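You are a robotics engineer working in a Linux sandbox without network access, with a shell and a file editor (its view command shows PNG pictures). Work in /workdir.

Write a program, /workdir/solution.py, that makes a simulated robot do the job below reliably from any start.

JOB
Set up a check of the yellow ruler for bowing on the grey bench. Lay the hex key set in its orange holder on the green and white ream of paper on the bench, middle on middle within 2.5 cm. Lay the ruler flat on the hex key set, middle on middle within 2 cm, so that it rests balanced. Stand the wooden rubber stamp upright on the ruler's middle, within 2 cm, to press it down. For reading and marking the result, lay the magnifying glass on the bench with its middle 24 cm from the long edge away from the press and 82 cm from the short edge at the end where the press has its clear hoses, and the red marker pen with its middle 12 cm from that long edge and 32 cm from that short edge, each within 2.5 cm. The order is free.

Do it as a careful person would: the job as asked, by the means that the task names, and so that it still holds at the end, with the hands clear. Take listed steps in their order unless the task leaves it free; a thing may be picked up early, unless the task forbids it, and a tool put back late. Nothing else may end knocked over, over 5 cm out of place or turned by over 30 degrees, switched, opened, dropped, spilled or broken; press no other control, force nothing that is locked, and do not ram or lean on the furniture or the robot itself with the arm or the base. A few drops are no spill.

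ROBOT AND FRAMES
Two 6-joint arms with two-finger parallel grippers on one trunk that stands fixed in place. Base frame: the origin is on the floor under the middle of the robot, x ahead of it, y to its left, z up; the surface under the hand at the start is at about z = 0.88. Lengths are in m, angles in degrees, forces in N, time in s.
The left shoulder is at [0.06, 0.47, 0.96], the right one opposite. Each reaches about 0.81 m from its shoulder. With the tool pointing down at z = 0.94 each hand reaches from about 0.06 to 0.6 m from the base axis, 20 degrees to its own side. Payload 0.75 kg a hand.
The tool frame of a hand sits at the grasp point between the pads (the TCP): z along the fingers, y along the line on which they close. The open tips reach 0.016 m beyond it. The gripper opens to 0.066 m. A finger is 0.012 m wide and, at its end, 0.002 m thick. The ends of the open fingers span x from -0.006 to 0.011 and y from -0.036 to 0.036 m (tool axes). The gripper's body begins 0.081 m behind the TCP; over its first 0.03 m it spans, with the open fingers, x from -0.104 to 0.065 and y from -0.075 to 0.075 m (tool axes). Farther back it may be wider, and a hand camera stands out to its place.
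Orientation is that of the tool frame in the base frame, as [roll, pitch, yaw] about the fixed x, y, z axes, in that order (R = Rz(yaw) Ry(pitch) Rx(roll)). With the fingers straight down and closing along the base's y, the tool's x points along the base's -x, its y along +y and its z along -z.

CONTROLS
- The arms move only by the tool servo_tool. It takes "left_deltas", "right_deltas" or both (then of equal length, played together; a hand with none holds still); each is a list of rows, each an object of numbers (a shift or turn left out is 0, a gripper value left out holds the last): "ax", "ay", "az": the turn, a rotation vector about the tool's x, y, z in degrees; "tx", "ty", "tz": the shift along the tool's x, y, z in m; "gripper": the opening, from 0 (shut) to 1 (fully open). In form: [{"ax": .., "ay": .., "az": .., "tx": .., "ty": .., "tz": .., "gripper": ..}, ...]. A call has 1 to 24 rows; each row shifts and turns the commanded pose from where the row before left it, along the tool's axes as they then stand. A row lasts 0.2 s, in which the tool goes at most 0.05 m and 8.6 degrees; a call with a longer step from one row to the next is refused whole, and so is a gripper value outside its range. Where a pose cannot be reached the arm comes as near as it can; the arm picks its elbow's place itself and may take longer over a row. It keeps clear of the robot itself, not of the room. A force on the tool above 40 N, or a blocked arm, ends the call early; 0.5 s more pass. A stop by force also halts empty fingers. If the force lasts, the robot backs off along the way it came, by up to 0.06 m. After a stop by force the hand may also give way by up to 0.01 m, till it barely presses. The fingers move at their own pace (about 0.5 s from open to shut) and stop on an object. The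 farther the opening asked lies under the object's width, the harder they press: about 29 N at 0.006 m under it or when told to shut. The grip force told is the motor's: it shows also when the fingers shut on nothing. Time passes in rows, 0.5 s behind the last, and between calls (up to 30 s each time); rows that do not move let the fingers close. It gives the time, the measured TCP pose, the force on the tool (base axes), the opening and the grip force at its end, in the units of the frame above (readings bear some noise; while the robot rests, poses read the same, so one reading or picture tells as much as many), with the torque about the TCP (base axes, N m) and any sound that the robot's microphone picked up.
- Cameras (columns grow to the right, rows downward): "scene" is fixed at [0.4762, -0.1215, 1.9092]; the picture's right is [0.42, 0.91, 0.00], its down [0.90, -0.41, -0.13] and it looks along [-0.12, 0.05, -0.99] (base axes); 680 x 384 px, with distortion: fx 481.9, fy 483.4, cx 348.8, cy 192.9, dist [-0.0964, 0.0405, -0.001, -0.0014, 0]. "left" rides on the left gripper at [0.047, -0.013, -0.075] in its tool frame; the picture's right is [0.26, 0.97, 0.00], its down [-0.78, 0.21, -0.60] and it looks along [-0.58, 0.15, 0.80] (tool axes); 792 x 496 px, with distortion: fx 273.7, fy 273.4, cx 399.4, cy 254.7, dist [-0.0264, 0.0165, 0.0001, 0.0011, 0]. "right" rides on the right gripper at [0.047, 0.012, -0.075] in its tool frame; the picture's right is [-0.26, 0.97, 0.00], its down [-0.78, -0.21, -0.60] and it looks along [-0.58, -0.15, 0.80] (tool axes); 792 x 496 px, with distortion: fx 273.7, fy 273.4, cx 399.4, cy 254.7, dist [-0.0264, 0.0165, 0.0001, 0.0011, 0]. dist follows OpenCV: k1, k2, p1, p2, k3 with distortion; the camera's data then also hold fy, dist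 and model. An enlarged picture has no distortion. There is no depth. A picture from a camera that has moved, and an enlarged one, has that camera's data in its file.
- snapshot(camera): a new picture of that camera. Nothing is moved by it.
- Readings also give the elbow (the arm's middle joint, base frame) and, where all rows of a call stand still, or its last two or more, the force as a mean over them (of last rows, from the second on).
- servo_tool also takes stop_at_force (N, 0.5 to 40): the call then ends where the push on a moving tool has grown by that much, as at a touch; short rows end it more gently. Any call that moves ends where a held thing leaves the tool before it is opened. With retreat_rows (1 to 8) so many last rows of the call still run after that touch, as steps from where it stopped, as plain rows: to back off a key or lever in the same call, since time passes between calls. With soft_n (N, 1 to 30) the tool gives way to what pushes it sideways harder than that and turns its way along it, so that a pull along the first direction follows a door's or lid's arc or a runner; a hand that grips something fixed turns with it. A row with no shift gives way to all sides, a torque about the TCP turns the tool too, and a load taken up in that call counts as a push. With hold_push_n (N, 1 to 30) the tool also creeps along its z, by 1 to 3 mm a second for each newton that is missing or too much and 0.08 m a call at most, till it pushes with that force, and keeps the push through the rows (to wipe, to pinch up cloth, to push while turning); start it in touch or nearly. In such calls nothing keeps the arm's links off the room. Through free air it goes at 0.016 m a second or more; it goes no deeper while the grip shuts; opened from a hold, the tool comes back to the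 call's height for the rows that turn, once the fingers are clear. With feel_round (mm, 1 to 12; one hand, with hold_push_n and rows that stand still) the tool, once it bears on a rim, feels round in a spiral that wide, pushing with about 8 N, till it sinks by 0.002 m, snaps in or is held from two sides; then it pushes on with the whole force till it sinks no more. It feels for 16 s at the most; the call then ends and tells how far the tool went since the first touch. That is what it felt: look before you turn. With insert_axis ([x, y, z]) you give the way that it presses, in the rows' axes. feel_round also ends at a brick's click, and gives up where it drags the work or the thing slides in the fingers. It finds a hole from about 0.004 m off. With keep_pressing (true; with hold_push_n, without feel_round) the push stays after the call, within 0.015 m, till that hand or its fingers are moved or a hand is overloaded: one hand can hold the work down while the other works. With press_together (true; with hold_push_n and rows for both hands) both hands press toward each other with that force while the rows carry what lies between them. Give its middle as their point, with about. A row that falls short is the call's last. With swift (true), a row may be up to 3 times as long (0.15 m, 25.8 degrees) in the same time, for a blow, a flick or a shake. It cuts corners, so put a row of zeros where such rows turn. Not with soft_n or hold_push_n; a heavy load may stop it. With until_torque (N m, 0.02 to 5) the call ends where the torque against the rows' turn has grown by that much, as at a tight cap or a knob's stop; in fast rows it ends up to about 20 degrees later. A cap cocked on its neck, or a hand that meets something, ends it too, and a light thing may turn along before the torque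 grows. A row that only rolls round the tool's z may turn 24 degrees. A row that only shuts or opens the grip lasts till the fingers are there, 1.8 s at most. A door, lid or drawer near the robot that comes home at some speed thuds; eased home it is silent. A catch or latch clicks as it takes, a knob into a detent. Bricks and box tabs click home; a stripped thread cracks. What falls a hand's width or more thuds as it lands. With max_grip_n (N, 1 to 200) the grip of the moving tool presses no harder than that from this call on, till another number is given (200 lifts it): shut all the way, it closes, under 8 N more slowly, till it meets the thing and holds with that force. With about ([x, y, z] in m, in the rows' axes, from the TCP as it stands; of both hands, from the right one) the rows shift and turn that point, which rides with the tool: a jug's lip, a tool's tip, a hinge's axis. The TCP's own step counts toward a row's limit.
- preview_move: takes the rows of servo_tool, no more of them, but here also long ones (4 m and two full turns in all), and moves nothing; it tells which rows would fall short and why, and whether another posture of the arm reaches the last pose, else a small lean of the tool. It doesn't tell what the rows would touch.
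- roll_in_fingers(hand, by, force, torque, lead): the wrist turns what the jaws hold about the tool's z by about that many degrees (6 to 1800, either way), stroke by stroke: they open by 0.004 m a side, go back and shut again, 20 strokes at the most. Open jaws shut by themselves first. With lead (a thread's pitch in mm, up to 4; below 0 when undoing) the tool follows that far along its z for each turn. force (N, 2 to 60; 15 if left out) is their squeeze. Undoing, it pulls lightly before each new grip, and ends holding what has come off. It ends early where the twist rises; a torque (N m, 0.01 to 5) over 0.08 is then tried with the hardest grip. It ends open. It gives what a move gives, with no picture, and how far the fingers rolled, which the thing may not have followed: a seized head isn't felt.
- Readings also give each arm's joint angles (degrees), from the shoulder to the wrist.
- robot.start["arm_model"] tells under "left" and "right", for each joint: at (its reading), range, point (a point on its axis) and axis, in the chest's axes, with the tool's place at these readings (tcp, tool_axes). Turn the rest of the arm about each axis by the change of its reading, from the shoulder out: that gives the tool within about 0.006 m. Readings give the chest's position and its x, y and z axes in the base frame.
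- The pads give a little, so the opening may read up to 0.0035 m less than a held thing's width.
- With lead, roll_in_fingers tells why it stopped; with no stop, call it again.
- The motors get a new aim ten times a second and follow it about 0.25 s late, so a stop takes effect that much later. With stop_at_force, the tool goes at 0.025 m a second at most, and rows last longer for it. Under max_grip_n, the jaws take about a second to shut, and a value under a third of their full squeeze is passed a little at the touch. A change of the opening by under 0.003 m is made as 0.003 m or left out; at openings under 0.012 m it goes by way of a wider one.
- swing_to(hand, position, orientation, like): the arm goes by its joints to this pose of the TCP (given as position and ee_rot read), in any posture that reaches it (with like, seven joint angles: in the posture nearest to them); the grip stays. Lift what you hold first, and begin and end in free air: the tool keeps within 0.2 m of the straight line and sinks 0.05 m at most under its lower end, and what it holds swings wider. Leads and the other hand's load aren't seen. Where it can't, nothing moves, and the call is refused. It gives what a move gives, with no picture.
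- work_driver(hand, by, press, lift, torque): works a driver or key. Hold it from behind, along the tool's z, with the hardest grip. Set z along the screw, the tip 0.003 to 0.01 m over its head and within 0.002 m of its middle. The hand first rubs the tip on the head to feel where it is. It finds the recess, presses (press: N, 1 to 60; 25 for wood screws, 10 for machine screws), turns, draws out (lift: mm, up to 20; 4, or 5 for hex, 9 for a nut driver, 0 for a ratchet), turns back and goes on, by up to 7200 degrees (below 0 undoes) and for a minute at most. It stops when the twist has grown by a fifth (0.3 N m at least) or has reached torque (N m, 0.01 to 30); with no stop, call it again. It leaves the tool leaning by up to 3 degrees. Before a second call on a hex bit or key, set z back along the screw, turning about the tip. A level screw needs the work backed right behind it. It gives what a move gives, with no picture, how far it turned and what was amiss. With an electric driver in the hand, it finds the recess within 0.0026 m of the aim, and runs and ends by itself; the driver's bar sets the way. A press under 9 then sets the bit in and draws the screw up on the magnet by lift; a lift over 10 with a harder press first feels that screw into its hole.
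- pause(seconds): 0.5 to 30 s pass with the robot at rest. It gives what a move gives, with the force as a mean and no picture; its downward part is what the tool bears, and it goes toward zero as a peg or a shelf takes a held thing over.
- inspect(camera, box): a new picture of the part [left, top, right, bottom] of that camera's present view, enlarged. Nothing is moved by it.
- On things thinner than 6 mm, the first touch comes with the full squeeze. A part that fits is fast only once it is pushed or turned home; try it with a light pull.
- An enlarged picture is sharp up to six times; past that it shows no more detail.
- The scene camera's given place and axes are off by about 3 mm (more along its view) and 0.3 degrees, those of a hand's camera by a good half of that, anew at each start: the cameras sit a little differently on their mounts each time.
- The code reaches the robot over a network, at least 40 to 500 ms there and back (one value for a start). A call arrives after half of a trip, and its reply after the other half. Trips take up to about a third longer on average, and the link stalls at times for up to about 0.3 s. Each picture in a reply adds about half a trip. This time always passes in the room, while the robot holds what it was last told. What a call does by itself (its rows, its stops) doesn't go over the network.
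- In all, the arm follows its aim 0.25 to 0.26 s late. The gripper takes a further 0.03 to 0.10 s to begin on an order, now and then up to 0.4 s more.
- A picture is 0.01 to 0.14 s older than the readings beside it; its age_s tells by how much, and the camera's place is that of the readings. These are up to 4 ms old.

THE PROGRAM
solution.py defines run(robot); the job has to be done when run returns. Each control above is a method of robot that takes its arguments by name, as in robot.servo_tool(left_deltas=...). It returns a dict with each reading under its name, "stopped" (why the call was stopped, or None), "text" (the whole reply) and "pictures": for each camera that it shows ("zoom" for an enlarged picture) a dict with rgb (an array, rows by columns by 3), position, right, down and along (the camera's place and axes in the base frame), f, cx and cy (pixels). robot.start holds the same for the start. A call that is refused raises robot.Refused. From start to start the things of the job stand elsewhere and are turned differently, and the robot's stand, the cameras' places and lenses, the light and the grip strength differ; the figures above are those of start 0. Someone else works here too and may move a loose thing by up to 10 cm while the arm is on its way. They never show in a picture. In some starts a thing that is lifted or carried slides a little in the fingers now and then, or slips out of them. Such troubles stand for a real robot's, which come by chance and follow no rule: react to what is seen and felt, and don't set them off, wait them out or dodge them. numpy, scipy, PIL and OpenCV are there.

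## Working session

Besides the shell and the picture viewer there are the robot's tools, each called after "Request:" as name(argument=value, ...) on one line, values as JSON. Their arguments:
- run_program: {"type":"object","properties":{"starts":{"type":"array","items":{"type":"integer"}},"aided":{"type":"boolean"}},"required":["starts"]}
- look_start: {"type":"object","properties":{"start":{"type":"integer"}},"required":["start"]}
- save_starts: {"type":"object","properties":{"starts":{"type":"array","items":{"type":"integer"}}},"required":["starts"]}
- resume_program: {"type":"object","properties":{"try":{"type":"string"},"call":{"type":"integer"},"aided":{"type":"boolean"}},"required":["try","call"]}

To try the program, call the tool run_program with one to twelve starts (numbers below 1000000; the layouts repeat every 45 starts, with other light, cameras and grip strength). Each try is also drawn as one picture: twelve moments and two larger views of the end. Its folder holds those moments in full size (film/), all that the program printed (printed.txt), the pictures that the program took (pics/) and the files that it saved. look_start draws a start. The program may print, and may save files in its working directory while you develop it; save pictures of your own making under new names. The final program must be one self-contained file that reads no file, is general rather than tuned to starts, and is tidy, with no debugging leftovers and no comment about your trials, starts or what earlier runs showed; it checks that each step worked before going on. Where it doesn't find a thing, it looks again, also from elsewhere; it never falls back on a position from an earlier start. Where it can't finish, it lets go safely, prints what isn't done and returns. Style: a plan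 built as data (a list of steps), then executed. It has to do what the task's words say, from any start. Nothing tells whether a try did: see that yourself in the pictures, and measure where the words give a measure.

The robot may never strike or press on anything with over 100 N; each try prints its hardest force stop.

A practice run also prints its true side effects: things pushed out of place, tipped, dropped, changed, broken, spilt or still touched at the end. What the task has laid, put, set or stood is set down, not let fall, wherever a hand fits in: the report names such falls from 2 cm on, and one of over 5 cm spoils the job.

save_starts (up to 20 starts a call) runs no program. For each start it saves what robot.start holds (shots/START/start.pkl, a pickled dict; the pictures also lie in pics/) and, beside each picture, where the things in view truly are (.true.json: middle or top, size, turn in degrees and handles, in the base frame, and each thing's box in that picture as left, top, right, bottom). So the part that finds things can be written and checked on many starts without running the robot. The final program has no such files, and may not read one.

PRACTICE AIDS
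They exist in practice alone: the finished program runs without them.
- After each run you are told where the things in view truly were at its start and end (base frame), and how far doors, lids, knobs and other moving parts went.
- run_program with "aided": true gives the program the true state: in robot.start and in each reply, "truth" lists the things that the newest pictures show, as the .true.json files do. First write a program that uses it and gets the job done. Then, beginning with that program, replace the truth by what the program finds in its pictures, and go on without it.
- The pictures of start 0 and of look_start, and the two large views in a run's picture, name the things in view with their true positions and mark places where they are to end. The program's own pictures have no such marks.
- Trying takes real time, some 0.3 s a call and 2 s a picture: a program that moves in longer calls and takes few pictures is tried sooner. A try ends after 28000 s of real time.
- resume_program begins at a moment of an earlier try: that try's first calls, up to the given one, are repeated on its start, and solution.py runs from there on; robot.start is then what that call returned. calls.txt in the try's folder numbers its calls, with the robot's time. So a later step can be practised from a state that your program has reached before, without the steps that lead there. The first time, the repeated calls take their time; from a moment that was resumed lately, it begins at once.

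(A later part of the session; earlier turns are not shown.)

```bash
cd /workdir && sed -n 225,450p runs/049_start324/dev.txt | cut -c1-220 | head -150; cat runs/049_start324/printed.txt | tail -30
```

```text
[250 t393]     grip 0.0 -> 32.6 f 30.1 moved [-0.5  1.5 -0.1  0.1 -0.   0. ]
[252 t399]   travelled right off [ 129.4 -102.7 -126.6  -29.7   43.6  -29.8] q [39. 23. 68. 13. 81. 13.]
[253 t399]   look v55 reach 21 share 0.93 moved [ 0.3 -0.2 -2.5  0.1 -0.   0.1] sd [0.8 1.5 0.7 0.2 0.2 0.1] grey [178. 187. 182.]
[253 t399]     load v56 share 0.896551724137931 change in tool axes [-1.6 -0.2  1.6 -0.1  0.1  0.5] width 32.6
[253 t399] >>> Trouble: the left hand can't reach the ruler.
[255 t407]   travelled right off [ -65.8 -135.7   28.9  -29.6   41.9  -29.1] q [  7.  13.  85.   3. 123.  16.]
[261 t407] survey v57  rea:0.520,-0.015,0.880,-0 rub:0.349,-0.379,0.880,-0 mar:0.385,0.146,0.880,40 mag:0.507,-0.356,0.880,70 hex:0.518,-0.016,0.932,-30
[261 t407]    miss {'hex': 3, 'mar': 5, 'mag': 1}
[261 t407] MOVE ruler right cost 1.4 lean -30 up -0 roll 0 s -11 to [ 300.    0. 1150.] yaw -52
[261 t407] >>> The right hand carries the ruler.
[263 t417]   travelled right off [ 103.1 -215.  -140.9  -28.2   47.9  -39.5] q [29.  7. 94. 13. 73. 12.]
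[264 t417]   look v58 reach 20 share 0.99 moved [-0.4  0.2  2.3 -0.1 -0.1 -0.3] sd [1.  1.8 0.9 0.3 0.4 0.1] grey [174. 183. 178.]
[264 t417]     load v59 share 0.7808925604659553 change in tool axes [-1.5  0.1  1.7  0.   3.8 -0.2] width 32.6
[264 t417] >>> Trouble: the left hand can't reach the ruler.
[265 t422] STOP/SOUND servo_tool stopped in row 17 (right hand): the held thing left the tool; the commanded pose is now the measured one t: 422.4 / left_position: [0.1003, 0.2798, 1.1177] / left_ee_rot: [179.9, -0.4, 11
[265 t422] >>> Trouble: the right arm stopped in row 17 (right hand): the held thing left the tool; the commanded pose is now the measured one.
[266 t424]     grip 46.0 -> 45.8 f 0.0 moved [-0.   0.1 -0.   0.1  0.1 -0. ]
[267 t425]       line [ 1.6  4.3 12.2] off [-0.9  0.1 -0.4 -0.  -0.2 -0.1]
[268 t431]   travelled right off [ 0.  -0.3 -1.9 -0.1  0.  -0.1] q [ 74. -30. 107.   4. 106.   5.]
[276 t432] survey v60  rea:0.520,-0.015,0.880,-0 rub:0.349,-0.379,0.880,-0 mar:0.385,0.146,0.880,40 mag:0.507,-0.356,0.880,70 hex:0.518,-0.016,0.932,-30 rul:0.288,-0.515,0.880,-49
[276 t432]    miss {'hex': 2, 'mar': 5, 'rul': 549, 'mag': 1}
[276 t432] MOVE ruler right cost 1.8 lean -30 up -0 roll 0 s 5 to [ 300.    0. 1150.] yaw -52
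[276 t432] >>> The right hand carries the ruler.
[277 t439]     grip 56.0 -> 55.8 f 0.1 moved [ 0.5  1.6  1.5  0.5 -0.5 -0.1]
[279 t446]   travelled right off [-0.5  0.8 76.6  0.   0.1  0.3] q [-23.  -2. 112.  17. 101.  26.]
[280 t446]     check v61 {'rea': 0.99, 'rub': 0.98, 'mar': 0.98, 'mag': 1.0, 'hex': 0.8, 'rul': 1.0}
[281 t446]   look v62 reach 25 share 1.00 moved [-1.2 -0.7  0.5 -0.1 -0.  -0.2] sd [1.3 1.2 0.7 0.3 0.4 0.1] grey [174. 183. 178.]
[281 t446]     shares {'rub': 1.0, 'rul': 1.0} target moved [ 0.1 -0.   0. ]
[282 t450]   travelled right off [ 0.2 -0.3  7.8  0.  -0.   0.1] q [-23.   4. 119.  17.  88.  23.]
[283 t450]     check v63 {'rea': 0.98, 'rub': 1.0, 'mar': 0.98, 'mag': 1.0, 'hex': 0.8, 'rul': 1.0}
[284 t450]   look v64 reach 23 share 0.99 moved [-0.6 -0.3  0.3 -0.  -0.  -0.1] sd [1.7 2.  1.2 0.4 0.5 0.2] grey [154. 161. 157.]
[284 t450]     shares {'rul': 1.0} target moved [0. 0. 0.]
[285 t454]       line [0.3 0.6 0. ] off [-0.7  0.1 -0.3  0.1  0.  -0.1]
[285 t454]     settled in 1 [-0.7  0.1 -0.3  0.1  0.  -0.1] trim [0. 0. 0. 0. 0. 0.]
[286 t455]       line [ 0.3 -0.  -8.4] off [-0.1 -0.2  0.5 -0.1  0.1 -0.1]
[287 t456]       line [ 0.4  0.2 -8.9] off [-0.1 -0.2  0.1  0.1  0.1 -0.1]
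[288 t456]   look v65 reach 22 share 1.00 moved [ 0.2  0.2  0.4 -0.  -0.   0. ] sd [1.8 2.1 1.1 0.4 0.5 0.2] grey [147. 154. 149.]
[288 t456]     shares {'rul': 1.0} target moved [-0. -0. -0.]
[289 t458]       line [-0.1  0.1  0. ] off [-0.   0.4 -0.4  0.2  0.1 -0. ]
[289 t458]     settled in 1 [-0.   0.4 -0.4  0.2  0.1 -0. ] trim [0. 0. 0. 0. 0. 0.]
[289 t458]     face v66 back False share 1.0
[290 t460]       line [ 0.  -0.4 -1.1] off [ 0.3  0.6  0.5  0.2  0.1 -0. ]
[291 t461]       line [-0.3 -0.6  0. ] off [ 0.   0.2  0.1 -0.  -0.   0. ]
[291 t461]     settled in 1 [ 0.   0.2  0.1 -0.  -0.   0. ] trim [0. 0. 0. 0. 0. 0.]
[297 t469]     touch z [8.6 7.8 5.8 3.8 1.3 1.2 1. ] xy [ 0.4 -0.3]
[299 t472]     grip 0.0 -> 32.8 f 30.0 moved [-1.9 -1.   0.3 -0.1  0.4 -0.1]
[301 t484]   travelled right off [ 0.5 -0.  -0.2  0.2  0.  -0.1] q [ 59.  -3.  95.  14.  31. -10.]
[302 t484]   look v67 reach 21 share 0.95 moved [-1.8 -0.8 -1.9 -0.3  0.2  0.4] sd [1.7 1.4 1.5 0.2 0.2 0.2] grey [192. 202. 197.]
[302 t484]     load v68 share 0.8148148148148148 change in tool axes [-1.9 -0.2  1.8 -0.   0.   0.2] width 32.6
[303 t486]     grip 66.0 -> 65.9 f 0.0 moved [ 0.1 -0.7  0.8  0.1  0.3  0.2]
[305 t493]   travelled left off [-0.1 -0.2  1.8 -0.1  0.   0. ] q [-40.  13.  79. -49.  78.  83.]
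[306 t493]   look v69 reach 27 share 0.95 moved [ 0.2  1.8 -0.5 -0.3 -0.2 -0.6] sd [1.3 1.6 2.  0.2 0.2 0.1] grey [185. 186. 178.]
[307 t496]       line [ -9.7 -23.2  -6.5] off [-0.3  0.2  2.5 -0.5 -0.1  0.2]
[307 t496]     settled in 1 [-0.3  0.2  2.5 -0.5 -0.1  0.2] trim [0. 0. 0. 0. 0. 0.]
[308 t496]   look v70 reach 20 share 0.96 moved [-0.   0.1 -0.2  0.   0.1 -0.1] sd [1.2 1.3 1.8 0.2 0.2 0.1] grey [187. 188. 181.]
[309 t498]       line [ -6.6 -15.6  -3.2] off [-0.2 -0.2  2.  -0.4  0.2  0.1]
[309 t498]     settled in 1 [-0.2 -0.2  2.  -0.4  0.2  0.1] trim [0. 0. 0. 0. 0. 0.]
[310 t498]   look v71 reach 20 share 0.94 moved [-0.1  0.1 -0.3  0.   0.  -0. ] sd [1.1 1.2 1.6 0.1 0.2 0.1] grey [187. 189. 181.]
[310 t498]     face v72 back True share 0.9375
[311 t501]       line [ -4.9 -11.1  -1.7] off [-0.  -0.3  2.1 -0.4  0.2  0.1]
[311 t501]     settled in 1 [-0.  -0.3  2.1 -0.4  0.2  0.1] trim [0. 0. 0. 0. 0. 0.]
[312 t503]     grip 0.0 -> 33.0 f 29.6 moved [ 0.1 -0.2  0.1  0.1 -0.1 -0. ]
[313 t504]     grip 66.0 -> 65.8 f 0.0 moved [-2.  -1.8  0.7 -0.1 -0.   0.1]
[314 t506]       line [-18.  -39.3  25.2] off [-0.1  1.6  1.2  0.1 -0.1  0.1]
[314 t506] >>> Trouble: none, handed over
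[315 t511]   travelled left off [-0.5 -0.7 -0.4 -0.1  0.1 -0. ] q [-15.   1.  95. -48.  95. 102.]
[316 t517]   travelled right off [ 0.3  0.1  0.4 -0.1  0.  -0.1] q [ 73. -30. 107.   4. 106.   5.]
[323 t518] survey v73  rea:0.520,-0.015,0.880,-0 rub:0.349,-0.379,0.880,-0 mar:0.385,0.146,0.880,40 mag:0.507,-0.356,0.880,70 hex:0.518,-0.016,0.932,-30
[323 t518]    miss {'hex': 2, 'mar': 5, 'mag': 1}
[323 t518] MOVE ruler left cost 8.6 lean -38 up 1 roll 0 s -39 to [480.  250.  881.5] yaw -60
[323 t518] >>> The left hand carries the ruler.
[324 t528]   travelled left off [ 0.9 -0.8 53.4 -0.4 -0.2  0. ] q [-33.  42.  52.  22. 119.  32.]
[325 t528]     check v74 {'rea': 0.99, 'rub': 1.0, 'mar': 0.99, 'mag': 1.0, 'hex': 0.8}
[326 t528]   look v75 reach 28 share 0.25 moved [ 0.4 -0.1  0.3  0.  -0.1 -0. ] sd [2.4 3.6 3.  0.6 0.5 0.5] grey [166. 167. 160.]
[326 t528]     shares {} target moved 
[326 t528]     load v76 share 0.9806508411362993 change in tool axes [-0.6  0.2  0.4 -0.   0.6  0.2] width 33.0
[327 t530]       line [-1.3  0.9  0. ] off [-0.2 -0.5 -0.7 -0.   0.3 -0.1]
[327 t530]     settled in 1 [-0.2 -0.5 -0.7 -0.   0.3 -0.1] trim [0. 0. 0. 0. 0. 0.]
[328 t532]       line [ 0.   0.1 -8.4] off [ 0.1 -0.5  2.5 -0.3 -0.2  0. ]
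[329 t533]       line [ -0.1   0.6 -10.9] off [-0.6 -0.4  2.8 -0.2 -0.1  0. ]
[330 t534]       line [  0.6   0.4 -11.2] off [ 0.  -0.3  2.4 -0.  -0.2  0.1]
[331 t536]       line [  0.    0.3 -10.7] off [-0.3 -0.3  1.8  0.1 -0.1  0.2]
[332 t537]       line [  0.3   0.3 -10.2] off [-0.3  0.   2.9  0.  -0.1 -0. ]
[333 t539]       line [  0.3   0.  -11.3] off [ 0.1  0.1  2.4  0.1 -0.   0. ]
[334 t540]       line [ -0.    0.  -10.8] off [-0.   0.2  2.6  0.  -0.1  0.1]
[335 t540]   look v77 reach 37 share 0.00 moved [ 0.  0. -0.  0. -0. -0.] sd [3.3 3.7 3.4 0.6 0.7 0.5] grey [180. 181. 174.]
[335 t540]     shares {} target moved 
[335 t540]     load v78 share 0.9423076923076923 change in tool axes [ 0.2 -0.1 -0.1  0.   0.1 -0. ] width 33.0
[336 t542]       line [ 0.1 -0.2  0. ] off [-0.2  0.4 -0.5  0.1 -0.   0. ]
[336 t542]     settled in 1 [-0.2  0.4 -0.5  0.1 -0.   0. ] trim [0. 0. 0. 0. 0. 0.]
[337 t543]       line [ 0.2 -0.4 -8.1] off [-0.3  0.5  2.7 -0.1 -0.2 -0. ]
[338 t545]       line [ 0.3 -0.5  0. ] off [-0.6  0.4  1.7  0.1  0.1  0.1]
[339 t546]     settled in 2 [-0.5  0.6 -0.7 -0.1 -0.1 -0. ] trim [-0.1  0.9  0.3  0.  -2.2 -0.3]
[346 t555]     touch z [10.   8.5  7.1  4.5  3.1  1.3  1.2  1.2] xy [ 0.4 -0.4]
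[348 t558]     grip 46.0 -> 45.9 f 0.1 moved [ 0.4 -0.1  0.1 -0.2 -0.3 -0. ]
[349 t560]       line [-0.1 -0.1 13. ] off [-0.1  0.4  0.1  0.2  0.2 -0.1]
[351 t569]   travelled left off [ 0.1 -0.4 -0.3  0.4  0.1  0.2] q [-80. -30. 107.   4. 103.  -9.]
[359 t570] survey v79  rea:0.520,-0.015,0.880,-0 rub:0.349,-0.379,0.880,-0 mar:0.385,0.146,0.880,40 mag:0.507,-0.356,0.880,70 hex:0.518,-0.016,0.932,-30 rul:0.480,0.249,0.880,-61
[359 t570]    miss {'hex': 2, 'mar': 5, 'rul': 269, 'mag': 1}
[359 t570] MOVE ruler left cost 2.9 lean 38 up 1 roll 0 s -18 to [517.8 -16.4 962. ] yaw -70
[359 t570] >>> The left hand carries the ruler.
[360 t577]     grip 56.0 -> 55.8 f 0.1 moved [ 0.4  0.1  0.4 -0.   0.1 -0. ]
[362 t585]   travelled left off [-0.9  0.1 79.6  0.   0.1 -0.2] q [-17.   4. 106. -32.  47.  64.]
[363 t585]     check v80 {'rea': 0.98, 'rub': 1.0, 'mar': 0.98, 'mag': 1.0, 'hex': 0.8, 'rul': 1.0}
[364 t585]   look v81 reach 29 share 0.95 moved [-0.8  0.5 -1.5 -0.2  0.1 -0.1] sd [0.5 0.6 0.6 0.1 0.1 0.1] grey [208. 213. 205.]
[364 t585]     shares {'rea': 0.82, 'mar': 0.94, 'hex': 0.95, 'rul': 0.95} target moved [ 0.6 -1.  -0.2]
[365 t588]   travelled left off [-0.  -0.3  8.  -0.2 -0.  -0. ] q [-17.  11. 112. -41.  37.  77.]
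[366 t588]     check v82 {'rea': 0.99, 'rub': 1.0, 'mar': 0.97, 'mag': 1.0, 'hex': 0.8, 'rul': 1.0}
[367 t588]   look v83 reach 36 share 0.82 moved [-0.1 -0.2  0.3 -0.1  0.2  0. ] sd [0.4 0.7 0.7 0.1 0.2 0.1] grey [190. 191. 184.]
[367 t588]     shares {'rea': 0.71, 'hex': 1.0, 'rul': 0.71} target moved [ 0.5 -0.9  0. ]
[368 t591]       line [ 0.6 -0.3  0. ] off [0.7 0.2 0.3 0.1 0.  0. ]
[368 t591]     settled in 1 [0.7 0.2 0.3 0.1 0.  0. ] trim [0. 0. 0. 0. 0. 0.]
[369 t593]       line [-0.3 -0.1 -8.8] off [-0.3 -0.  -0.2 -0.  -0.2 -0. ]
[370 t594]       line [-0.1 -0.1 -8.6] off [-0.   0.3  0.7  0.2 -0.1 -0. ]
[371 t594]   look v84 reach 28 share 0.68 moved [-0.1 -0.1  0.4 -0.   0.   0.1] sd [0.4 0.7 0.6 0.1 0.2 0.1] grey [167. 168. 161.]
[371 t594]     shares {'rea': 0.39, 'hex': 1.0, 'rul': 0.73} target moved [ 0.3 -0.4  0.1]
[372 t596]       line [ 0.3 -0.7  0. ] off [ 0.2  0.2  0.6  0.1 -0.1  0.1]
[372 t596]     settled in 1 [ 0.2  0.2  0.6  0.1 -0.1  0.1] trim [0. 0. 0. 0. 0. 0.]
[372 t596]     face v85 back True share 0.7291666666666666
[372 t596] >>> Trouble: the ruler lies the other way up.
[374 t605]   travelled left off [ 0.6  0.  -0.6  0.2  0.3 -0. ] q [-80. -30. 107.   3. 103.  -8.]
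[382 t606] survey v86  rea:0.520,-0.015,0.880,-0 rub:0.349,-0.379,0.880,-0 mar:0.385,0.146,0.880,40 mag:0.507,-0.356,0.880,70 hex:0.518,-0.016,0.932,-30 rul:0.480,0.249,0.880,-61
[382 t606]    miss {'hex': 3, 'mar': 5, 'rul': 268, 'mag': 1}
[382 t606] MOVE ruler left cost 2.2 lean -30 up -0 roll 0 s -10 to [ 300.    0. 1150.] yaw 128
[382 t606] >>> The left hand carries the ruler.
[383 t613]     grip 56.0 -> 55.8 f 0.0 moved [-0.1  0.4 -0.3  0.1  0.1  0.1]
[385 t621]   travelled left off [ 0.2 -0.5 81.6 -0.  -0.3 -0.2] q [-34.  44.  40.  20. 121.  33.]
[386 t621]     check v87 {'rea': 0.98, 'rub': 1.0, 'mar': 0.99, 'mag': 1.0, 'hex': 0.8, 'rul': 0.92}
[387 t621]   look v88 reach 24 share 0.98 moved [ 0.8 -0.2  0.2 -0.1  0.  -0.2] sd [1.9 2.1 0.7 0.4 0.5 0.1] grey [176. 177. 169.]
[387 t621]     shares {'rul': 0.98} target moved [ 0.  -0.1  0. ]
[388 t625]   travelled left off [ 0.1  0.3  8.6 -0.  -0.1 -0. ] q [-34.  44.  54.  18. 108.  29.]
[389 t625]     check v89 {'rea': 0.99, 'rub': 0.98, 'mar': 0.99, 'mag': 1.0, 'hex': 0.8, 'rul': 0.93}
[390 t625]   look v90 reach 25 share 0.99 moved [ 0.  -0.3 -0.4 -0.   0.1 -0.1] sd [1.2 1.7 1.  0.4 0.5 0.2] grey [170. 171. 164.]
[390 t625]     shares {'rul': 1.0} target moved [-0. -0.  0.]
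[391 t628]       line [-0.  0.  0.] off [-0.3  0.3 -0.1  0.1 -0.   0.2]
[391 t628]     settled in 1 [-0.3  0.3 -0.1  0.1 -0.   0.2] trim [0. 0. 0. 0. 0. 0.]
[392 t629]       line [ 0.1 -0.1 -8.6] off [-0.5  0.7  0.5 -0.  -0.1 -0. ]
[393 t630]       line [ 0.7 -0.9 -9. ] off [ 0.3  0.4  1.8 -0.1 -0.3  0.1]
[394 t630]   look v91 reach 20 share 0.99 moved [ 0.1 -0.2  0.1 -0.   0.   0. ] sd [1.  1.4 0.9 0.4 0.4 0.2] grey [168. 169. 162.]
[394 t630]     shares {'rul': 1.0} target moved [-0. -0. -0.]
[395 t632]       line [-0.4 -0.2  0. ] off [-0.   0.5 -0.5 -0.   0.1 -0.1]
[395 t632]     settled in 1 [-0.   0.5 -0.5 -0.   0.1 -0.1] trim [0. 0. 0. 0. 0. 0.]
[395 t632]     face v92 back True share 0.9999999999999999
[396 t634]       line [ 0.  -0.5 -2.4] off [-0.8  0.2  1.3  0.1  0.1  0. ]
[397 t635]       line [ 0.8 -0.2  0. ] off [-0.  -0.4  0.1 -0.  -0.1 -0. ]
[397 t635]     settled in 1 [-0.  -0.4  0.1 -0.  -0.1 -0. ] trim [0. 0. 0. 0. 0. 0.]
[404 t645]     touch z [9.4 6.9 6.4 4.9 3.3 1.5 1.4 1.5] xy [0.4 0.3]
[406 t648]     grip 0.0 -> 33.0 f 30.1 moved [-2.2 -1.2 -0.5 -0.   0.5 -0.3]
[408 t657] STOP/SOUND servo_tool stopped in row 11 (left hand): the held thing left the tool; the commanded pose is now the measured one t: 657.1 / left_position: [0.3007, 0.0125, 1.1342] / left_ee_rot: [177.4, 56.4, 61.
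[408 t657] >>> Trouble: the left arm stopped in row 11 (left hand): the held thing left the tool; the commanded pose is now the measured one.
Trouble: the marker pen is not where it was.
Trouble: the ruler lies the other way up.
Trouble: the left hand can't reach the ruler.
Trouble: the right arm stopped in row 17 (right hand): the held thing left the tool; the c
Trouble: the left arm stopped in row 11 (left hand): the held thing left the tool; the com
Not to be seen: ruler.
Trouble: no way was found to go on.
Not done: ruler, rubber stamp.
```

View /workdir/runs/049_start324/film.png

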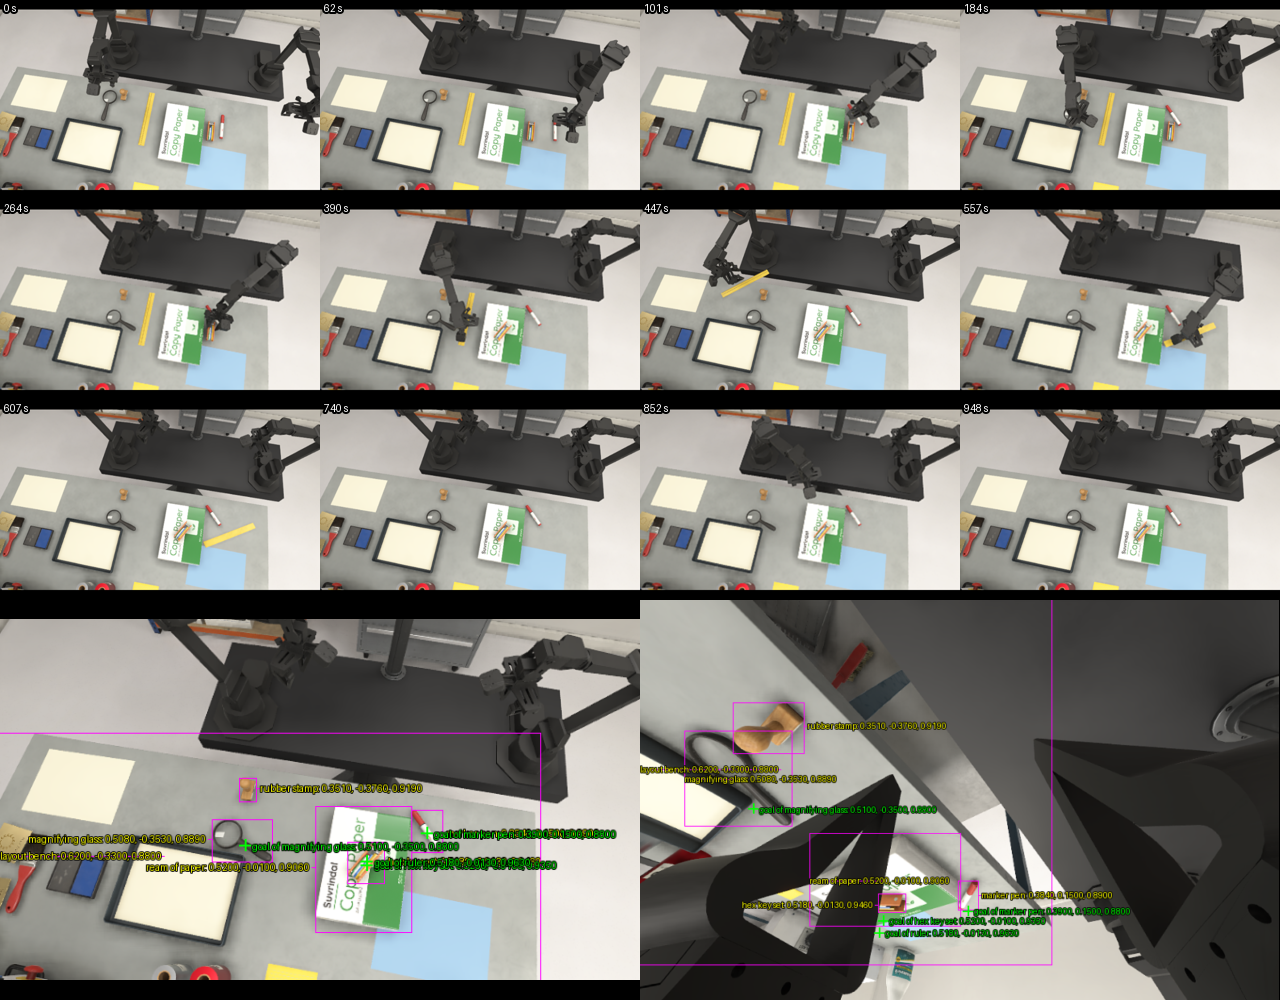

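```bash
cd /workdir && sed -n 250,268p runs/049_start324/calls.txt | cut -c1-400; cat src/e_arm.py
```

```text
250 392.9 s servo_tool
251 396.1 s servo_tool
252 399.3 s servo_tool
253 399.7 s snapshot
254 405.8 s servo_tool
255 407.0 s servo_tool
256 407.4 s snapshot
257 408.0 s inspect
258 408.7 s inspect
259 409.5 s inspect
260 410.2 s inspect
261 410.9 s inspect
262 412.5 s servo_tool
263 416.7 s servo_tool
264 417.2 s snapshot
265 422.4 s servo_tool
266 423.9 s servo_tool
267 425.4 s servo_tool
268 430.9 s servo_tool

# ---------------------------------------------------------------------------------------- arms

UPPER_ARM, FOREARM, HAND, CRANK = 0.30594, 0.3, 0.1997, np.arctan2(0.06, 0.3)
JOINT_RANGE = DEG * np.array([(-170, -100, 35, -160, 14, -168), (170, 66, 165, 160, 121, 168)])
FRICTION_LAG = DEG * np.array([0.12, 0.5, 0.38, 0.08, 0.17, 0.13])
FRICTION_PER_TORQUE = DEG * np.array([0, 0.07, 0, 0, 0, 0])
SAG_PER_TORQUE = DEG * np.array([0, 0.185, 0.095, 0.8, 0.6, 0])
# Expected sizes of what sets the true tool apart from its readings: joint offsets, flex under the arm's weight,
# a twist of the hand, a shift of the shoulder, and a rest that holds only near the posture where it was seen.
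ERROR_SIZES = np.r_[[2.2 * DEG] * 6, DEG * np.array([0.1, 0.5, 1.0, 1.0]), [0.003] * 3, [0.4 * DEG] * 3,
                    [0.007] * 3, [0.0025] * 3, [0.4 * DEG] * 3]


def tool_turn(yaw, lean):
    """Fingers down, then leaning forward by lean, then turned about the vertical by yaw."""
    return turn_about(2, yaw) @ turn_about(1, np.pi - lean)


def in_range(joints):
    return ((joints > JOINT_RANGE[0]) & (joints < JOINT_RANGE[1])).all(-1)


class Kinematics:
    """One arm's geometry, and what has been learnt of its errors.  Joints are always as they are read."""

    def __init__(self, side):
        self.shoulder = np.array([0.06, 0.47 * side, 0.96])
        self.errors, self.spread = np.zeros(len(ERROR_SIZES)), np.diag(ERROR_SIZES ** 2)
        self.seen_at, self.calibrated = np.zeros(6), False

    def chain(self, joints):
        """The tool's pose as it is read, each joint's axis, and a point on each axis."""
        turn, lift, bend, roll, pitch, spin = np.moveaxis(joints, -1, 0)
        base = turn_about(2, turn)
        elbow = self.shoulder + UPPER_ARM * (base @ turn_about(1, lift + CRANK))[..., 2]
        forearm = base @ turn_about(1, lift + bend) @ turn_about(2, roll)
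        wrist = elbow + FOREARM * forearm[..., 2]
        tool = forearm @ turn_about(1, pitch) @ turn_about(2, spin)
        shoulder = np.broadcast_to(self.shoulder, elbow.shape)
        axes = np.stack([base[..., 2], base[..., 1], base[..., 1], forearm[..., 2], forearm[..., 1], tool[..., 2]], -2)
        return (pose_of(wrist + HAND * tool[..., 2], tool), axes,
                np.stack([shoulder, shoulder, elbow, wrist, wrist, wrist], -2))

    def solve(self, pose):
        """The joints at which the tool is read at this pose; the elbow comes out straight where it is too far."""
        x, y, z = np.moveaxis(pose[..., :3, 3] - HAND * pose[..., :3, 2] - self.shoulder, -1, 0)
        turn = np.arctan2(y, x)
        cosine = (x * x + y * y + z * z - UPPER_ARM ** 2 - FOREARM ** 2) / (2 * UPPER_ARM * FOREARM)
        bend = np.arccos(np.clip(cosine, -1, 1))
        lift = np.arctan2(np.hypot(x, y), z) - np.arctan2(FOREARM * np.sin(bend), UPPER_ARM + FOREARM * np.cos(bend))
        rest = turn_about(1, -lift - bend) @ turn_about(2, -turn) @ pose[..., :3, :3]
        return np.stack([turn, lift - CRANK, bend + CRANK, np.arctan2(rest[..., 1, 2], rest[..., 0, 2]),
                         np.arccos(np.clip(rest[..., 2, 2], -1, 1)), np.arctan2(rest[..., 2, 1], -rest[..., 2, 0])], -1)

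    def weight_torques(self, joints):
        pose, axes, points = self.chain(joints)
        loads = [(7.8, points[..., 1:3, :].mean(-2), 2), (7.8, points[..., 2:4, :].mean(-2), 3),
                 (8.8, points[..., 3, :] + 0.08 * pose[..., :3, 2], 6)]
        return sum((axes * np.cross(centre[..., None, :] - points, -weight * UP)).sum(-1) * (np.arange(6) < carriers)
                   for weight, centre, carriers in loads)

    def nearness(self, joints):
        return np.exp(-np.linalg.norm(joints - self.seen_at, axis=-1) / 0.6)

    def error_effects(self, joints):
        """The tool's twist for a unit of each error."""
        pose, axes, points = self.chain(joints)
        effects = np.zeros(joints.shape[:-1] + (6, len(ERROR_SIZES)))
        effects[..., :3, :6] = np.swapaxes(np.cross(axes, pose[..., None, :3, 3] - points), -1, -2)
        effects[..., 3:, :6] = np.swapaxes(axes, -1, -2)
        effects[..., 6:10] = effects[..., 1:5] * self.weight_torques(joints)[..., None, 1:5]
        effects[..., :3, 10:13] = effects[..., 3:, 13:16] = pose[..., :3, :3]
        effects[..., :3, 16:19] = np.eye(3)
        effects[..., 19:] = np.eye(6) * self.nearness(joints)[..., None, None]
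        return effects

    def true_pose(self, joints):
        return twisted(self.chain(joints)[0], self.error_effects(joints) @ self.errors)

    def joints_for(self, pose, rounds=3):
        """The joints at which the tool truly is at this pose."""
        joints = self.solve(pose)
        for _ in range(rounds):
            joints = self.solve(twisted(pose, -self.error_effects(joints) @ self.errors))
        return joints

    def expect(self, joints, eye):
        """Readies the estimate for a look from here.  Returns how the errors move a camera at that place."""
        keep = np.r_[np.ones(19), np.full(6, self.nearness(joints))]
        self.errors, self.seen_at = keep * self.errors, joints
        self.spread = np.outer(keep, keep) * self.spread + np.diag((1.02 - keep ** 2) * (keep < 1) * ERROR_SIZES ** 2)
        lever = np.eye(6)
        lever[:3, 3:] = -cross_matrix(eye - self.chain(joints)[0][:3, 3])
        return lever @ self.error_effects(joints)

    def learn(self, effects, twist, information):
        """Takes in that the camera was fitted by this twist, with this information matrix."""
        shared = self.spread @ effects.T
        prior = effects @ shared
        self.errors = self.errors + shared @ np.linalg.solve(prior, twist)
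        self.spread = self.spread - shared @ information @ np.linalg.solve(np.eye(6) + prior @ information, shared.T)
        self.calibrated = True


class Arm(Kinematics):
    """Moves one arm so that its tool truly gets where it is sent."""

    def __init__(self, robot, hand):
        side = 1 if hand == "left" else -1
        super().__init__(side)
        self.robot, self.hand = robot, hand
        self.rest_pose = pose_of((0.10, 0.28 * side, 1.12), tool_turn(-70 * DEG * side, 0))
        self.lookouts = [pose_of((x, y * side, z), tool_turn(yaw * DEG * side, lean * DEG)) for x, y, z, yaw, lean in (
            (0.33, 0.15, 1.10, -25, -10), (0.28, 0.40, 1.14, 0, -15), (0.24, 0.10, 1.12, -60, -15))]
        self.joints = self.width = self.mount = None
        self.read(robot.start)
        self.restart_from(self.chain(self.joints)[0])

    @property
    def pose(self):
        return self.true_pose(self.joints)

    def read(self, reply):
        turn = Rotation.from_euler("xyz", reply[self.hand + "_ee_rot"], degrees=True).as_matrix()
        self.joints = self.solve(pose_of(reply[self.hand + "_position"], turn))
        self.width = reply[self.hand + "_width"]

    def restart_from(self, command):
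        self.command, self.way, self.trim = command, np.zeros(6), np.zeros(6)

    def run_rows(self, rows):
        """A stop makes the arm's pose the commanded one, and the arm has sagged from that when it is read."""
        for first in range(0, len(rows), 24):
            reply = self.robot.servo_tool(**{self.hand + "_deltas": rows[first:first + 24]})
            self.read(reply)
            if reply["stopped"]:
                self.restart_from(self.chain(self.joints - 0.65 * SAG_PER_TORQUE * self.weight_torques(self.joints))[0])
                raise Trouble(f"the {self.hand} arm {reply['stopped']}")

    def follow(self, path, speed=0.03):
        """Goes along a path of joints, by at most speed metres a row, aiming ahead of friction and weight."""
        rows, last = [], self.joints
        for joints in path:
            self.way = np.where(np.abs(joints - last) > 0.03 * DEG, np.sign(joints - last), self.way)
            torques = self.weight_torques(joints)
            aim = (joints + (FRICTION_LAG + FRICTION_PER_TORQUE * np.abs(torques)) * self.way
                   - SAG_PER_TORQUE * torques + self.trim)
            start, twist = self.command, twist_between(self.command, self.chain(aim)[0])
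            count = int(max(np.linalg.norm(twist[:3]) / speed, np.linalg.norm(twist[3:]) / (7 * DEG))) + 1
            for part in range(count):
                step = twist.reshape(2, 3) / count @ self.command[:3, :3]
                rows.append(dict(zip(("tx", "ty", "tz", "ax", "ay", "az"), map(float, (*step[0], *step[1] / DEG)))))
                self.command = twisted(start, twist * (part + 1) / count)
            last = joints
        self.run_rows(rows + [{"tx": 0.0}])

    def line_to(self, pose, speed=0.012):
        start = self.pose
        twist = twist_between(start, pose)
        count = int(np.linalg.norm(twist[:3]) / speed) + 1
        self.follow(self.joints_for(twisted(start, np.linspace(0, twist, count + 1)[1:])))

    def sink_to(self, pose):
        """Goes down there in short stretches, so that it presses only lightly on anything that it meets."""
        start = self.pose
        twist = twist_between(start, pose)
        for part in np.linspace(0, twist, int(abs(twist[2]) / 0.009) + 2)[1:]:
            before = self.pose[2, 3]
            self.line_to(twisted(start, part))
            if self.pose[2, 3] > max(start[2, 3] + part[2] + 0.01, before - 0.003):
                raise Trouble(f"something is in the {self.hand} hand's way down")

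    def settle_at(self, pose, within=0.0012):
        """Goes there, and corrects what the soft joints leave over."""
        joints = self.joints_for(pose)
        self.line_to(pose)
        for _ in range(4):
            twist = twist_between(self.pose, pose)
            if np.linalg.norm(twist[:3] * (1, 1, 0.6)) < within and np.linalg.norm(twist[3:]) < 0.7 * DEG:
                break
            self.trim = np.clip(self.trim + 0.7 * (joints - self.joints), -0.8 * DEG, 0.8 * DEG)
            self.follow([joints])

    def lower_till_touch(self, pose, beyond):
        """Sinks in small steps toward the pose, and at most that far beyond it, till the readings stop following.
        Returns whether they did.  A touch that comes early needs more proof, above all far out, where friction
        holds the tool back longest."""
        step, heights = 0.002, [self.pose[2, 3] - pose[2, 3]]
        proof = np.interp(apart(pose, pose_of(self.shoulder)), (0.25, 0.55), (0.004, 0.009))
        for rise in np.arange(heights[0] - step, -beyond, -step):
            self.follow([self.joints_for(shifted(pose, rise * UP))])
            heights.append(self.pose[2, 3] - pose[2, 3])
            behind = heights[-1] - rise
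            if (len(heights) > 2 and heights[-3] - heights[-1] < 0.8 * step
                    and behind > np.interp(heights[-1], (0.002, 0.007), (0.003, proof))):
                return True
        return False

    def push(self, start, shift):
        """Moves from that pose by the shift, aiming ahead by as much as the resistance calls for, within bounds."""
        length = np.linalg.norm(shift)
        for aim in np.arange(0.004, length + 0.03, 0.004):
            self.follow([self.joints_for(shifted(start, shift * aim / length))])
            progress = (self.pose[:3, 3] - start[:3, 3]) @ shift / length
            if progress > length or aim - progress > 0.03:
                break

    def ease_off(self, rise=0.0):
        """Stops pressing: tells the tool to be where it is, or that much higher."""
        self.follow([self.joints_for(shifted(self.pose, rise * UP)) if rise else self.joints])

    def grip(self, opening):
        self.run_rows([{"gripper": float(np.clip(opening / FULL_OPENING, 0, 1))}, {"tx": 0.0}])

    def swing_to(self, pose):
        angles = Rotation.from_matrix(pose[:3, :3]).as_euler("xyz", degrees=True)
        self.read(self.robot.swing_to(hand=self.hand, position=pose[:3, 3].tolist(), orientation=angles.tolist()))
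        self.restart_from(pose)

    def picture(self):
        """The hand camera's view, placed where it is thought to be, with the fingers as blockers."""
        view = View(self.robot.snapshot(camera=self.hand)["pictures"][self.hand])
        if self.mount is None:
            view.pose = inverse(self.chain(self.joints)[0]) @ view.pose
            self.mount = self.measure_mount(view)
        view.pose = self.pose @ self.mount
        view.blockers = [Thing(Shape((0, 0, 0), fingers(FINGER_BULK, self.width, 0.003)), self.pose)]
        return view

    def measure_mount(self, view):
        """The camera's true pose on the hand, from how it sees the fingertips; the view is in the tool frame."""
        view.grey = np.full(3, np.percentile(view.image.mean(-1), 65))
        tips = Thing(Shape((0.1, 0, 0), fingers(FINGER_AS_SEEN[:2], self.width, tint="dark")
                           + fingers(FINGER_AS_SEEN[1:], self.width)), np.eye(4))
        share = fit_thing(view, tips, [], np.diag([0.0017] * 3 + [0] * 3) ** 2, 16)
        return inverse(tips.pose) @ view.pose if share > 0.6 else view.pose

    def bulk(self):
        """The hand and the forearm, roughly, for what they hide from the scene camera."""
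        elbow, wrist = self.chain(self.joints)[2][2:4]
        box = grid((-0.05, 0.05), (-0.05, 0.05), (-0.05, 0.05))
        hand = apply(self.pose, np.vstack([1.15 * HAND_POINTS, finger_points(FULL_OPENING)]))
        return Thing(Shape((0, 0, 0), [Solid(hand), Solid(np.vstack([box + elbow, box + wrist])),
                                       Solid(np.vstack([box + elbow, box + self.shoulder]))]), np.eye(4))
```

```bash
cd /workdir && cat dev_hooks.py | head -220
```

```text
# ---- DEV
import pickle,time,traceback
FORCE={}
NOEDGE=0
WASH=0
FLIP=0
np.set_printoptions(precision=1,suppress=True,linewidth=170)
LAG=[]; LOG=open('dev.txt','w'); ST=dict(n=0,t=0,truth={},calls=0); U=np.r_[[1e3]*3,[1/DEG]*3]
def log(*a): print(f"[{ST['calls']} t{ST['t']:.0f}]",*a,file=LOG,flush=True)
_print=print
def print(*a,**k):
    if 'file' not in k: log('>>>',*a)
    if 'file' in k: _print(*a,**k)
    elif not str(a[0]).startswith('The ') and a[0] not in ST.setdefault('said',set()): ST['said'].add(a[0]); _print(a[0][:90])
class Spy:
    def __init__(s,r): s.r=r; s.start=r.start
    def __getattr__(s,n):
        if n=='Refused': return s.r.Refused
        def f(**k):
            o=getattr(s.r,n)(**k); ST['calls']+=1
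            if WASH and n in ('snapshot','inspect') and k['camera']=='scene':
                for p in o['pictures'].values():
                    if 'gain' not in ST: ST['gain']=1 if np.median(p['rgb'])>250 else WASH/np.median(p['rgb'][p['rgb'].mean(-1)>100])
                    p['rgb']=np.clip(p['rgb']*ST['gain'],0,255).astype('u1')
            if 't' in o: ST['t']=o['t']; ST['last']=o
            if n=='snapshot' and k['camera']=='scene' and ST.get('sum',0) is None: ST['sum']=int(o['pictures']['scene']['rgb'].astype(int).sum())
            for t in o.get('truth') or []: ST['truth'][t['name']]=t
            if o.get('stopped') or 'hear' in o.get('text','') or 'sound' in o.get('text',''): log('STOP/SOUND',n,o.get('stopped'),o['text'][:300].replace('\n',' / '))
            return o
        return f
def draw(view,things):
    im=view.image[:,:,::-1].astype('u1').copy()
    for b in view.blockers:
        for s in b.shape.solids:
            a,e,_=s.outline(apply(inverse(b.pose),view.eye[None])[0])
            for p,q in zip(apply(b.pose,a),apply(b.pose,e)):
                px,ok=view.project(p+np.linspace(0,1,20)[:,None]*(q-p))
                for u in px[ok]: cv2.circle(im,tuple(u.round().astype(int)),0,(255,255,0),-1)
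    for t in things:
        pts,off,_=match_outline(view,t,[o for o in things if o is not t],6)
        for u,o in zip(view.project(pts)[0],off):
            cv2.circle(im,tuple(u.round().astype(int)),1,(0,0,255) if not np.isfinite(o) else (255,0,0) if abs(o)<2.5 else (255,0,255),-1)
    return im
def save(view,things,tag):
    ST['n']+=1
    pickle.dump(dict(png=cv2.imencode('.jpg',view.image.astype('u1'),[1,97])[1],focal=view.focal,centre=view.centre,lens=view.lens,pose=view.pose,grey=view.grey,
        blockers=[([s.corners for s in b.shape.solids],b.pose) for b in view.blockers],things=[(k,t.pose) for t in things for k,sh in SHAPES.items() if sh is t.shape],
        edges=ST['job'].scene.edges),open(f"v{ST['n']:03d}_{tag}.pkl",'wb'))
    cv2.imwrite(f"v{ST['n']:03d}_{tag}.jpg",draw(view,things),[1,80]); return ST['n']
def wrap(cls,name):
    def deco(f):
        old=getattr(cls,name); setattr(cls,name,lambda self,*a,**k:f(old,self,*a,**k))
    return deco
_fc=fit_camera
def fit_camera(view,things,spread,reach):
    p=view.pose; info,share=_fc(view,things,spread,reach); n=save(view,things,'hand')
    post=np.linalg.inv(np.linalg.inv(spread)+info)
    log(f'  look v{n} reach {reach} share {share:.2f} moved',twist_between(p,view.pose)*U,'sd',np.sqrt(np.diag(post))*U,'grey',view.grey.round()); return info,share
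@wrap(Job,'look_at')
def _(old,s,arm,name):
    b=s.scene.things.get(name); v=old(s,arm,name)
    log('    shares',{k[:3]:round(float(a),2) for k,t in s.scene.things.items() if (a:=agreement(v,t,s.scene.others(k))) is not None},'target moved',(twist_between(b.pose,s.scene.things[name].pose)*U)[[0,1,5]] if b else '')
    return v
@wrap(Job,'look_at_load')
def _(old,s,view):
    g=s.load.grasp; old(s,view); t=Thing(SHAPES[s.load.name],s.load.arm.pose@inverse(s.load.grasp))
    n=save(view,[t],'load'); log(f'    load v{n} share',agreement(view,t,[]),'change in tool axes',twist_between(inverse(g),inverse(s.load.grasp))*U,'width %.1f'%(s.load.arm.width*1e3))
@wrap(Job,'survey')
def _(old,s):
    before=dict(things={k:t.pose for k,t in s.scene.things.items()},unsure=set(s.scene.unsure),clutter=[t.shape.corners for t in s.scene.clutter],load=s.load and s.load.name); ST['sum']=None
    try: old(s)
    finally:
        pickle.dump(dict(before,sum=ST['sum']),open(f"b{ST['n']+1:03d}.pkl",'wb'))
        n=save(s.scene.view,list(s.scene.things.values()),'scene'); o=''
        for k,t in s.scene.things.items():
            o+=f' {k[:3]}:{t.pose[0,3]:.3f},{t.pose[1,3]:.3f},{t.bottom():.3f},{heading(t.pose)/DEG:.0f}'+('' if t.pose[2,2]>.9997 else 'RP'+str(Rotation.from_matrix(t.pose[:3,:3]).as_euler('xyz',degrees=True)[:2].round()))
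            if k in ST['truth']: o+=str((t.pose[:3,3]-ST['truth'][k]['centre'])*1e3)
        log(f'survey v{n}',o); log('   miss',{st.name[:3]:round(1e3*float(np.linalg.norm(s.scene.things[st.name].pose[:2,3]-s.goal(st)[0]))) for st in PLAN if st.name in s.scene.things and s.is_ready(st)})
@wrap(Job,'next_move')
def _(old,s):
    m=old(s); z=m.grasp[:3,2]
    log(f"MOVE {m.name} {m.arm.hand} cost {m.cost:.1f} {'SLIDE ' if m.slides else ''}lean {np.arctan2(-m.grasp[2,0],-m.grasp[2,2])/DEG:.0f} up {m.end[2,2]:.0f} roll {np.arcsin(m.grasp[2,1])/DEG:.0f} s {m.grasp[0,3]*1e3:.0f} to",m.end[:3,3]*1e3,f"yaw {heading(m.end)/DEG:.0f}"); return m
@wrap(Arm,'settle_at')
def _(old,s,pose,*a):
    c=ST['calls']; old(s,pose,*a); log('    settled in',ST['calls']-c,twist_between(pose,s.pose)*U,'trim',s.trim/DEG*10)
@wrap(Arm,'line_to')
def _(old,s,pose,*a):
    d=twist_between(s.pose,pose)[:3]*1e3; old(s,pose,*a); log('      line',d,'off',twist_between(pose,s.pose)*U)
@wrap(Job,'travel')
def _(old,s,arm,goal,*a):
    old(s,arm,goal,*a); log('  travelled',arm.hand,'off',twist_between(goal,arm.pose)*U,'q',(arm.joints/DEG).round())
RNG=np.random.default_rng(); DROPS={}
@wrap(Arm,'follow')
def _(old,s,path,*a):
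    ld=ST['job'].load
    if ld and a and a[0]==.02 and len(path)>6 and DROPS.get(ld.name,0)<FORCE.get(ld.name,0):
        DROPS[ld.name]=DROPS.get(ld.name,0)+1; k=int(RNG.integers(3,len(path))); old(s,path[:k],*a)
        log('FORCED DROP',ld.name,k,len(path),(s.pose@inverse(ld.grasp))[:3,3]*1e3); s.grip(s.width+.006); s.grip(0); raise Trouble('dropped on purpose')
    b=s.joints
    try: old(s,path,*a)
    finally: LAG.append(dict(hand=s.hand,before=b,path=np.array(path),after=s.joints,cmd=s.solve(s.command),way=s.way,trim=s.trim,g=s.weight_torques(s.joints),touch='zs' in ST,call=ST['calls'],width=s.width))
    if 'zs' in ST: ST['zs'].append(s.pose[:3,3]*1e3)
@wrap(Arm,'lower_till_touch')
def _(old,s,pose,deep):
    ST['zs']=[s.pose[:3,3]*1e3]
    try: return old(s,pose,deep)
    finally:
        z=np.array(ST.pop('zs'))-pose[:3,3]*1e3; log('    touch z',z[:,2],'xy',z[-1,:2])
@wrap(Arm,'grip')
def _(old,s,o):
    p=s.pose; old(s,o); log(f'    grip {o*1e3:.1f} -> {s.width*1e3:.1f} f',ST['last'][s.hand+'_grasp_force'],'moved',twist_between(p,s.pose)*U)
@wrap(Job,'check_scene')
def _(old,s,arm):
    try: old(s,arm)
    finally:
        v=s.scene.view; n=save(v,list(s.scene.things.values()),'check')
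        log(f'    check v{n}',{k[:3]:round(float(a),2) for k,t in s.scene.things.items() if (a:=agreement(v,t,s.scene.others(k))) is not None})
@wrap(Arm,'measure_mount')
def _(old,s,view):
    m=old(s,view); log('    mount',(m-view.pose)[:3,3]*1e3); return m
_fe=find_edge
def find_edge(view,things,outward,places,span,lighter):
    r=_fe(view,things,outward,places,span,lighter); cam=ST['job'].scene.camera; log('edge',cam,lighter,r and (round(r[0]/DEG,1),round(r[1],4)))
    return None if cam=='scene' and NOEDGE>=2-lighter else r
@wrap(Job,'make_move')
def _(old,s):
    try: return old(s)
    except (ValueError,QhullError): log('>>> Trouble: EXCEPTION',traceback.format_exc()); raise
_sb=shows_its_back
def shows_its_back(view,ruler,others):
    r=_sb(view,ruler,others); n=save(view,[ruler],'face'); log(f'    face v{n} back',r,'share',agreement(view,ruler,others))
    return (not r) if FLIP and not ST.get('flips') else r
@wrap(Job,'hand_over')
def _(old,s,move):
    old(s,move); ST['flips']=ST.get('flips',0)+1; log('>>> Trouble: none, handed over')
@wrap(Job,'direct_move')
def _(old,s,step,obstacles):
    return NO_MOVE if FLIP and ST.get('flips')==1 and s.load and not s.ruler_face_down else old(s,step,obstacles)
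def run(robot):
    try: ST['job']=Job(Spy(robot)); ST['job'].run()
    except Exception: log(traceback.format_exc()); raise
    finally: pickle.dump(LAG,open('lag.pkl','wb')); log('RSS',__import__('resource').getrusage(0).ru_maxrss//1024)
```

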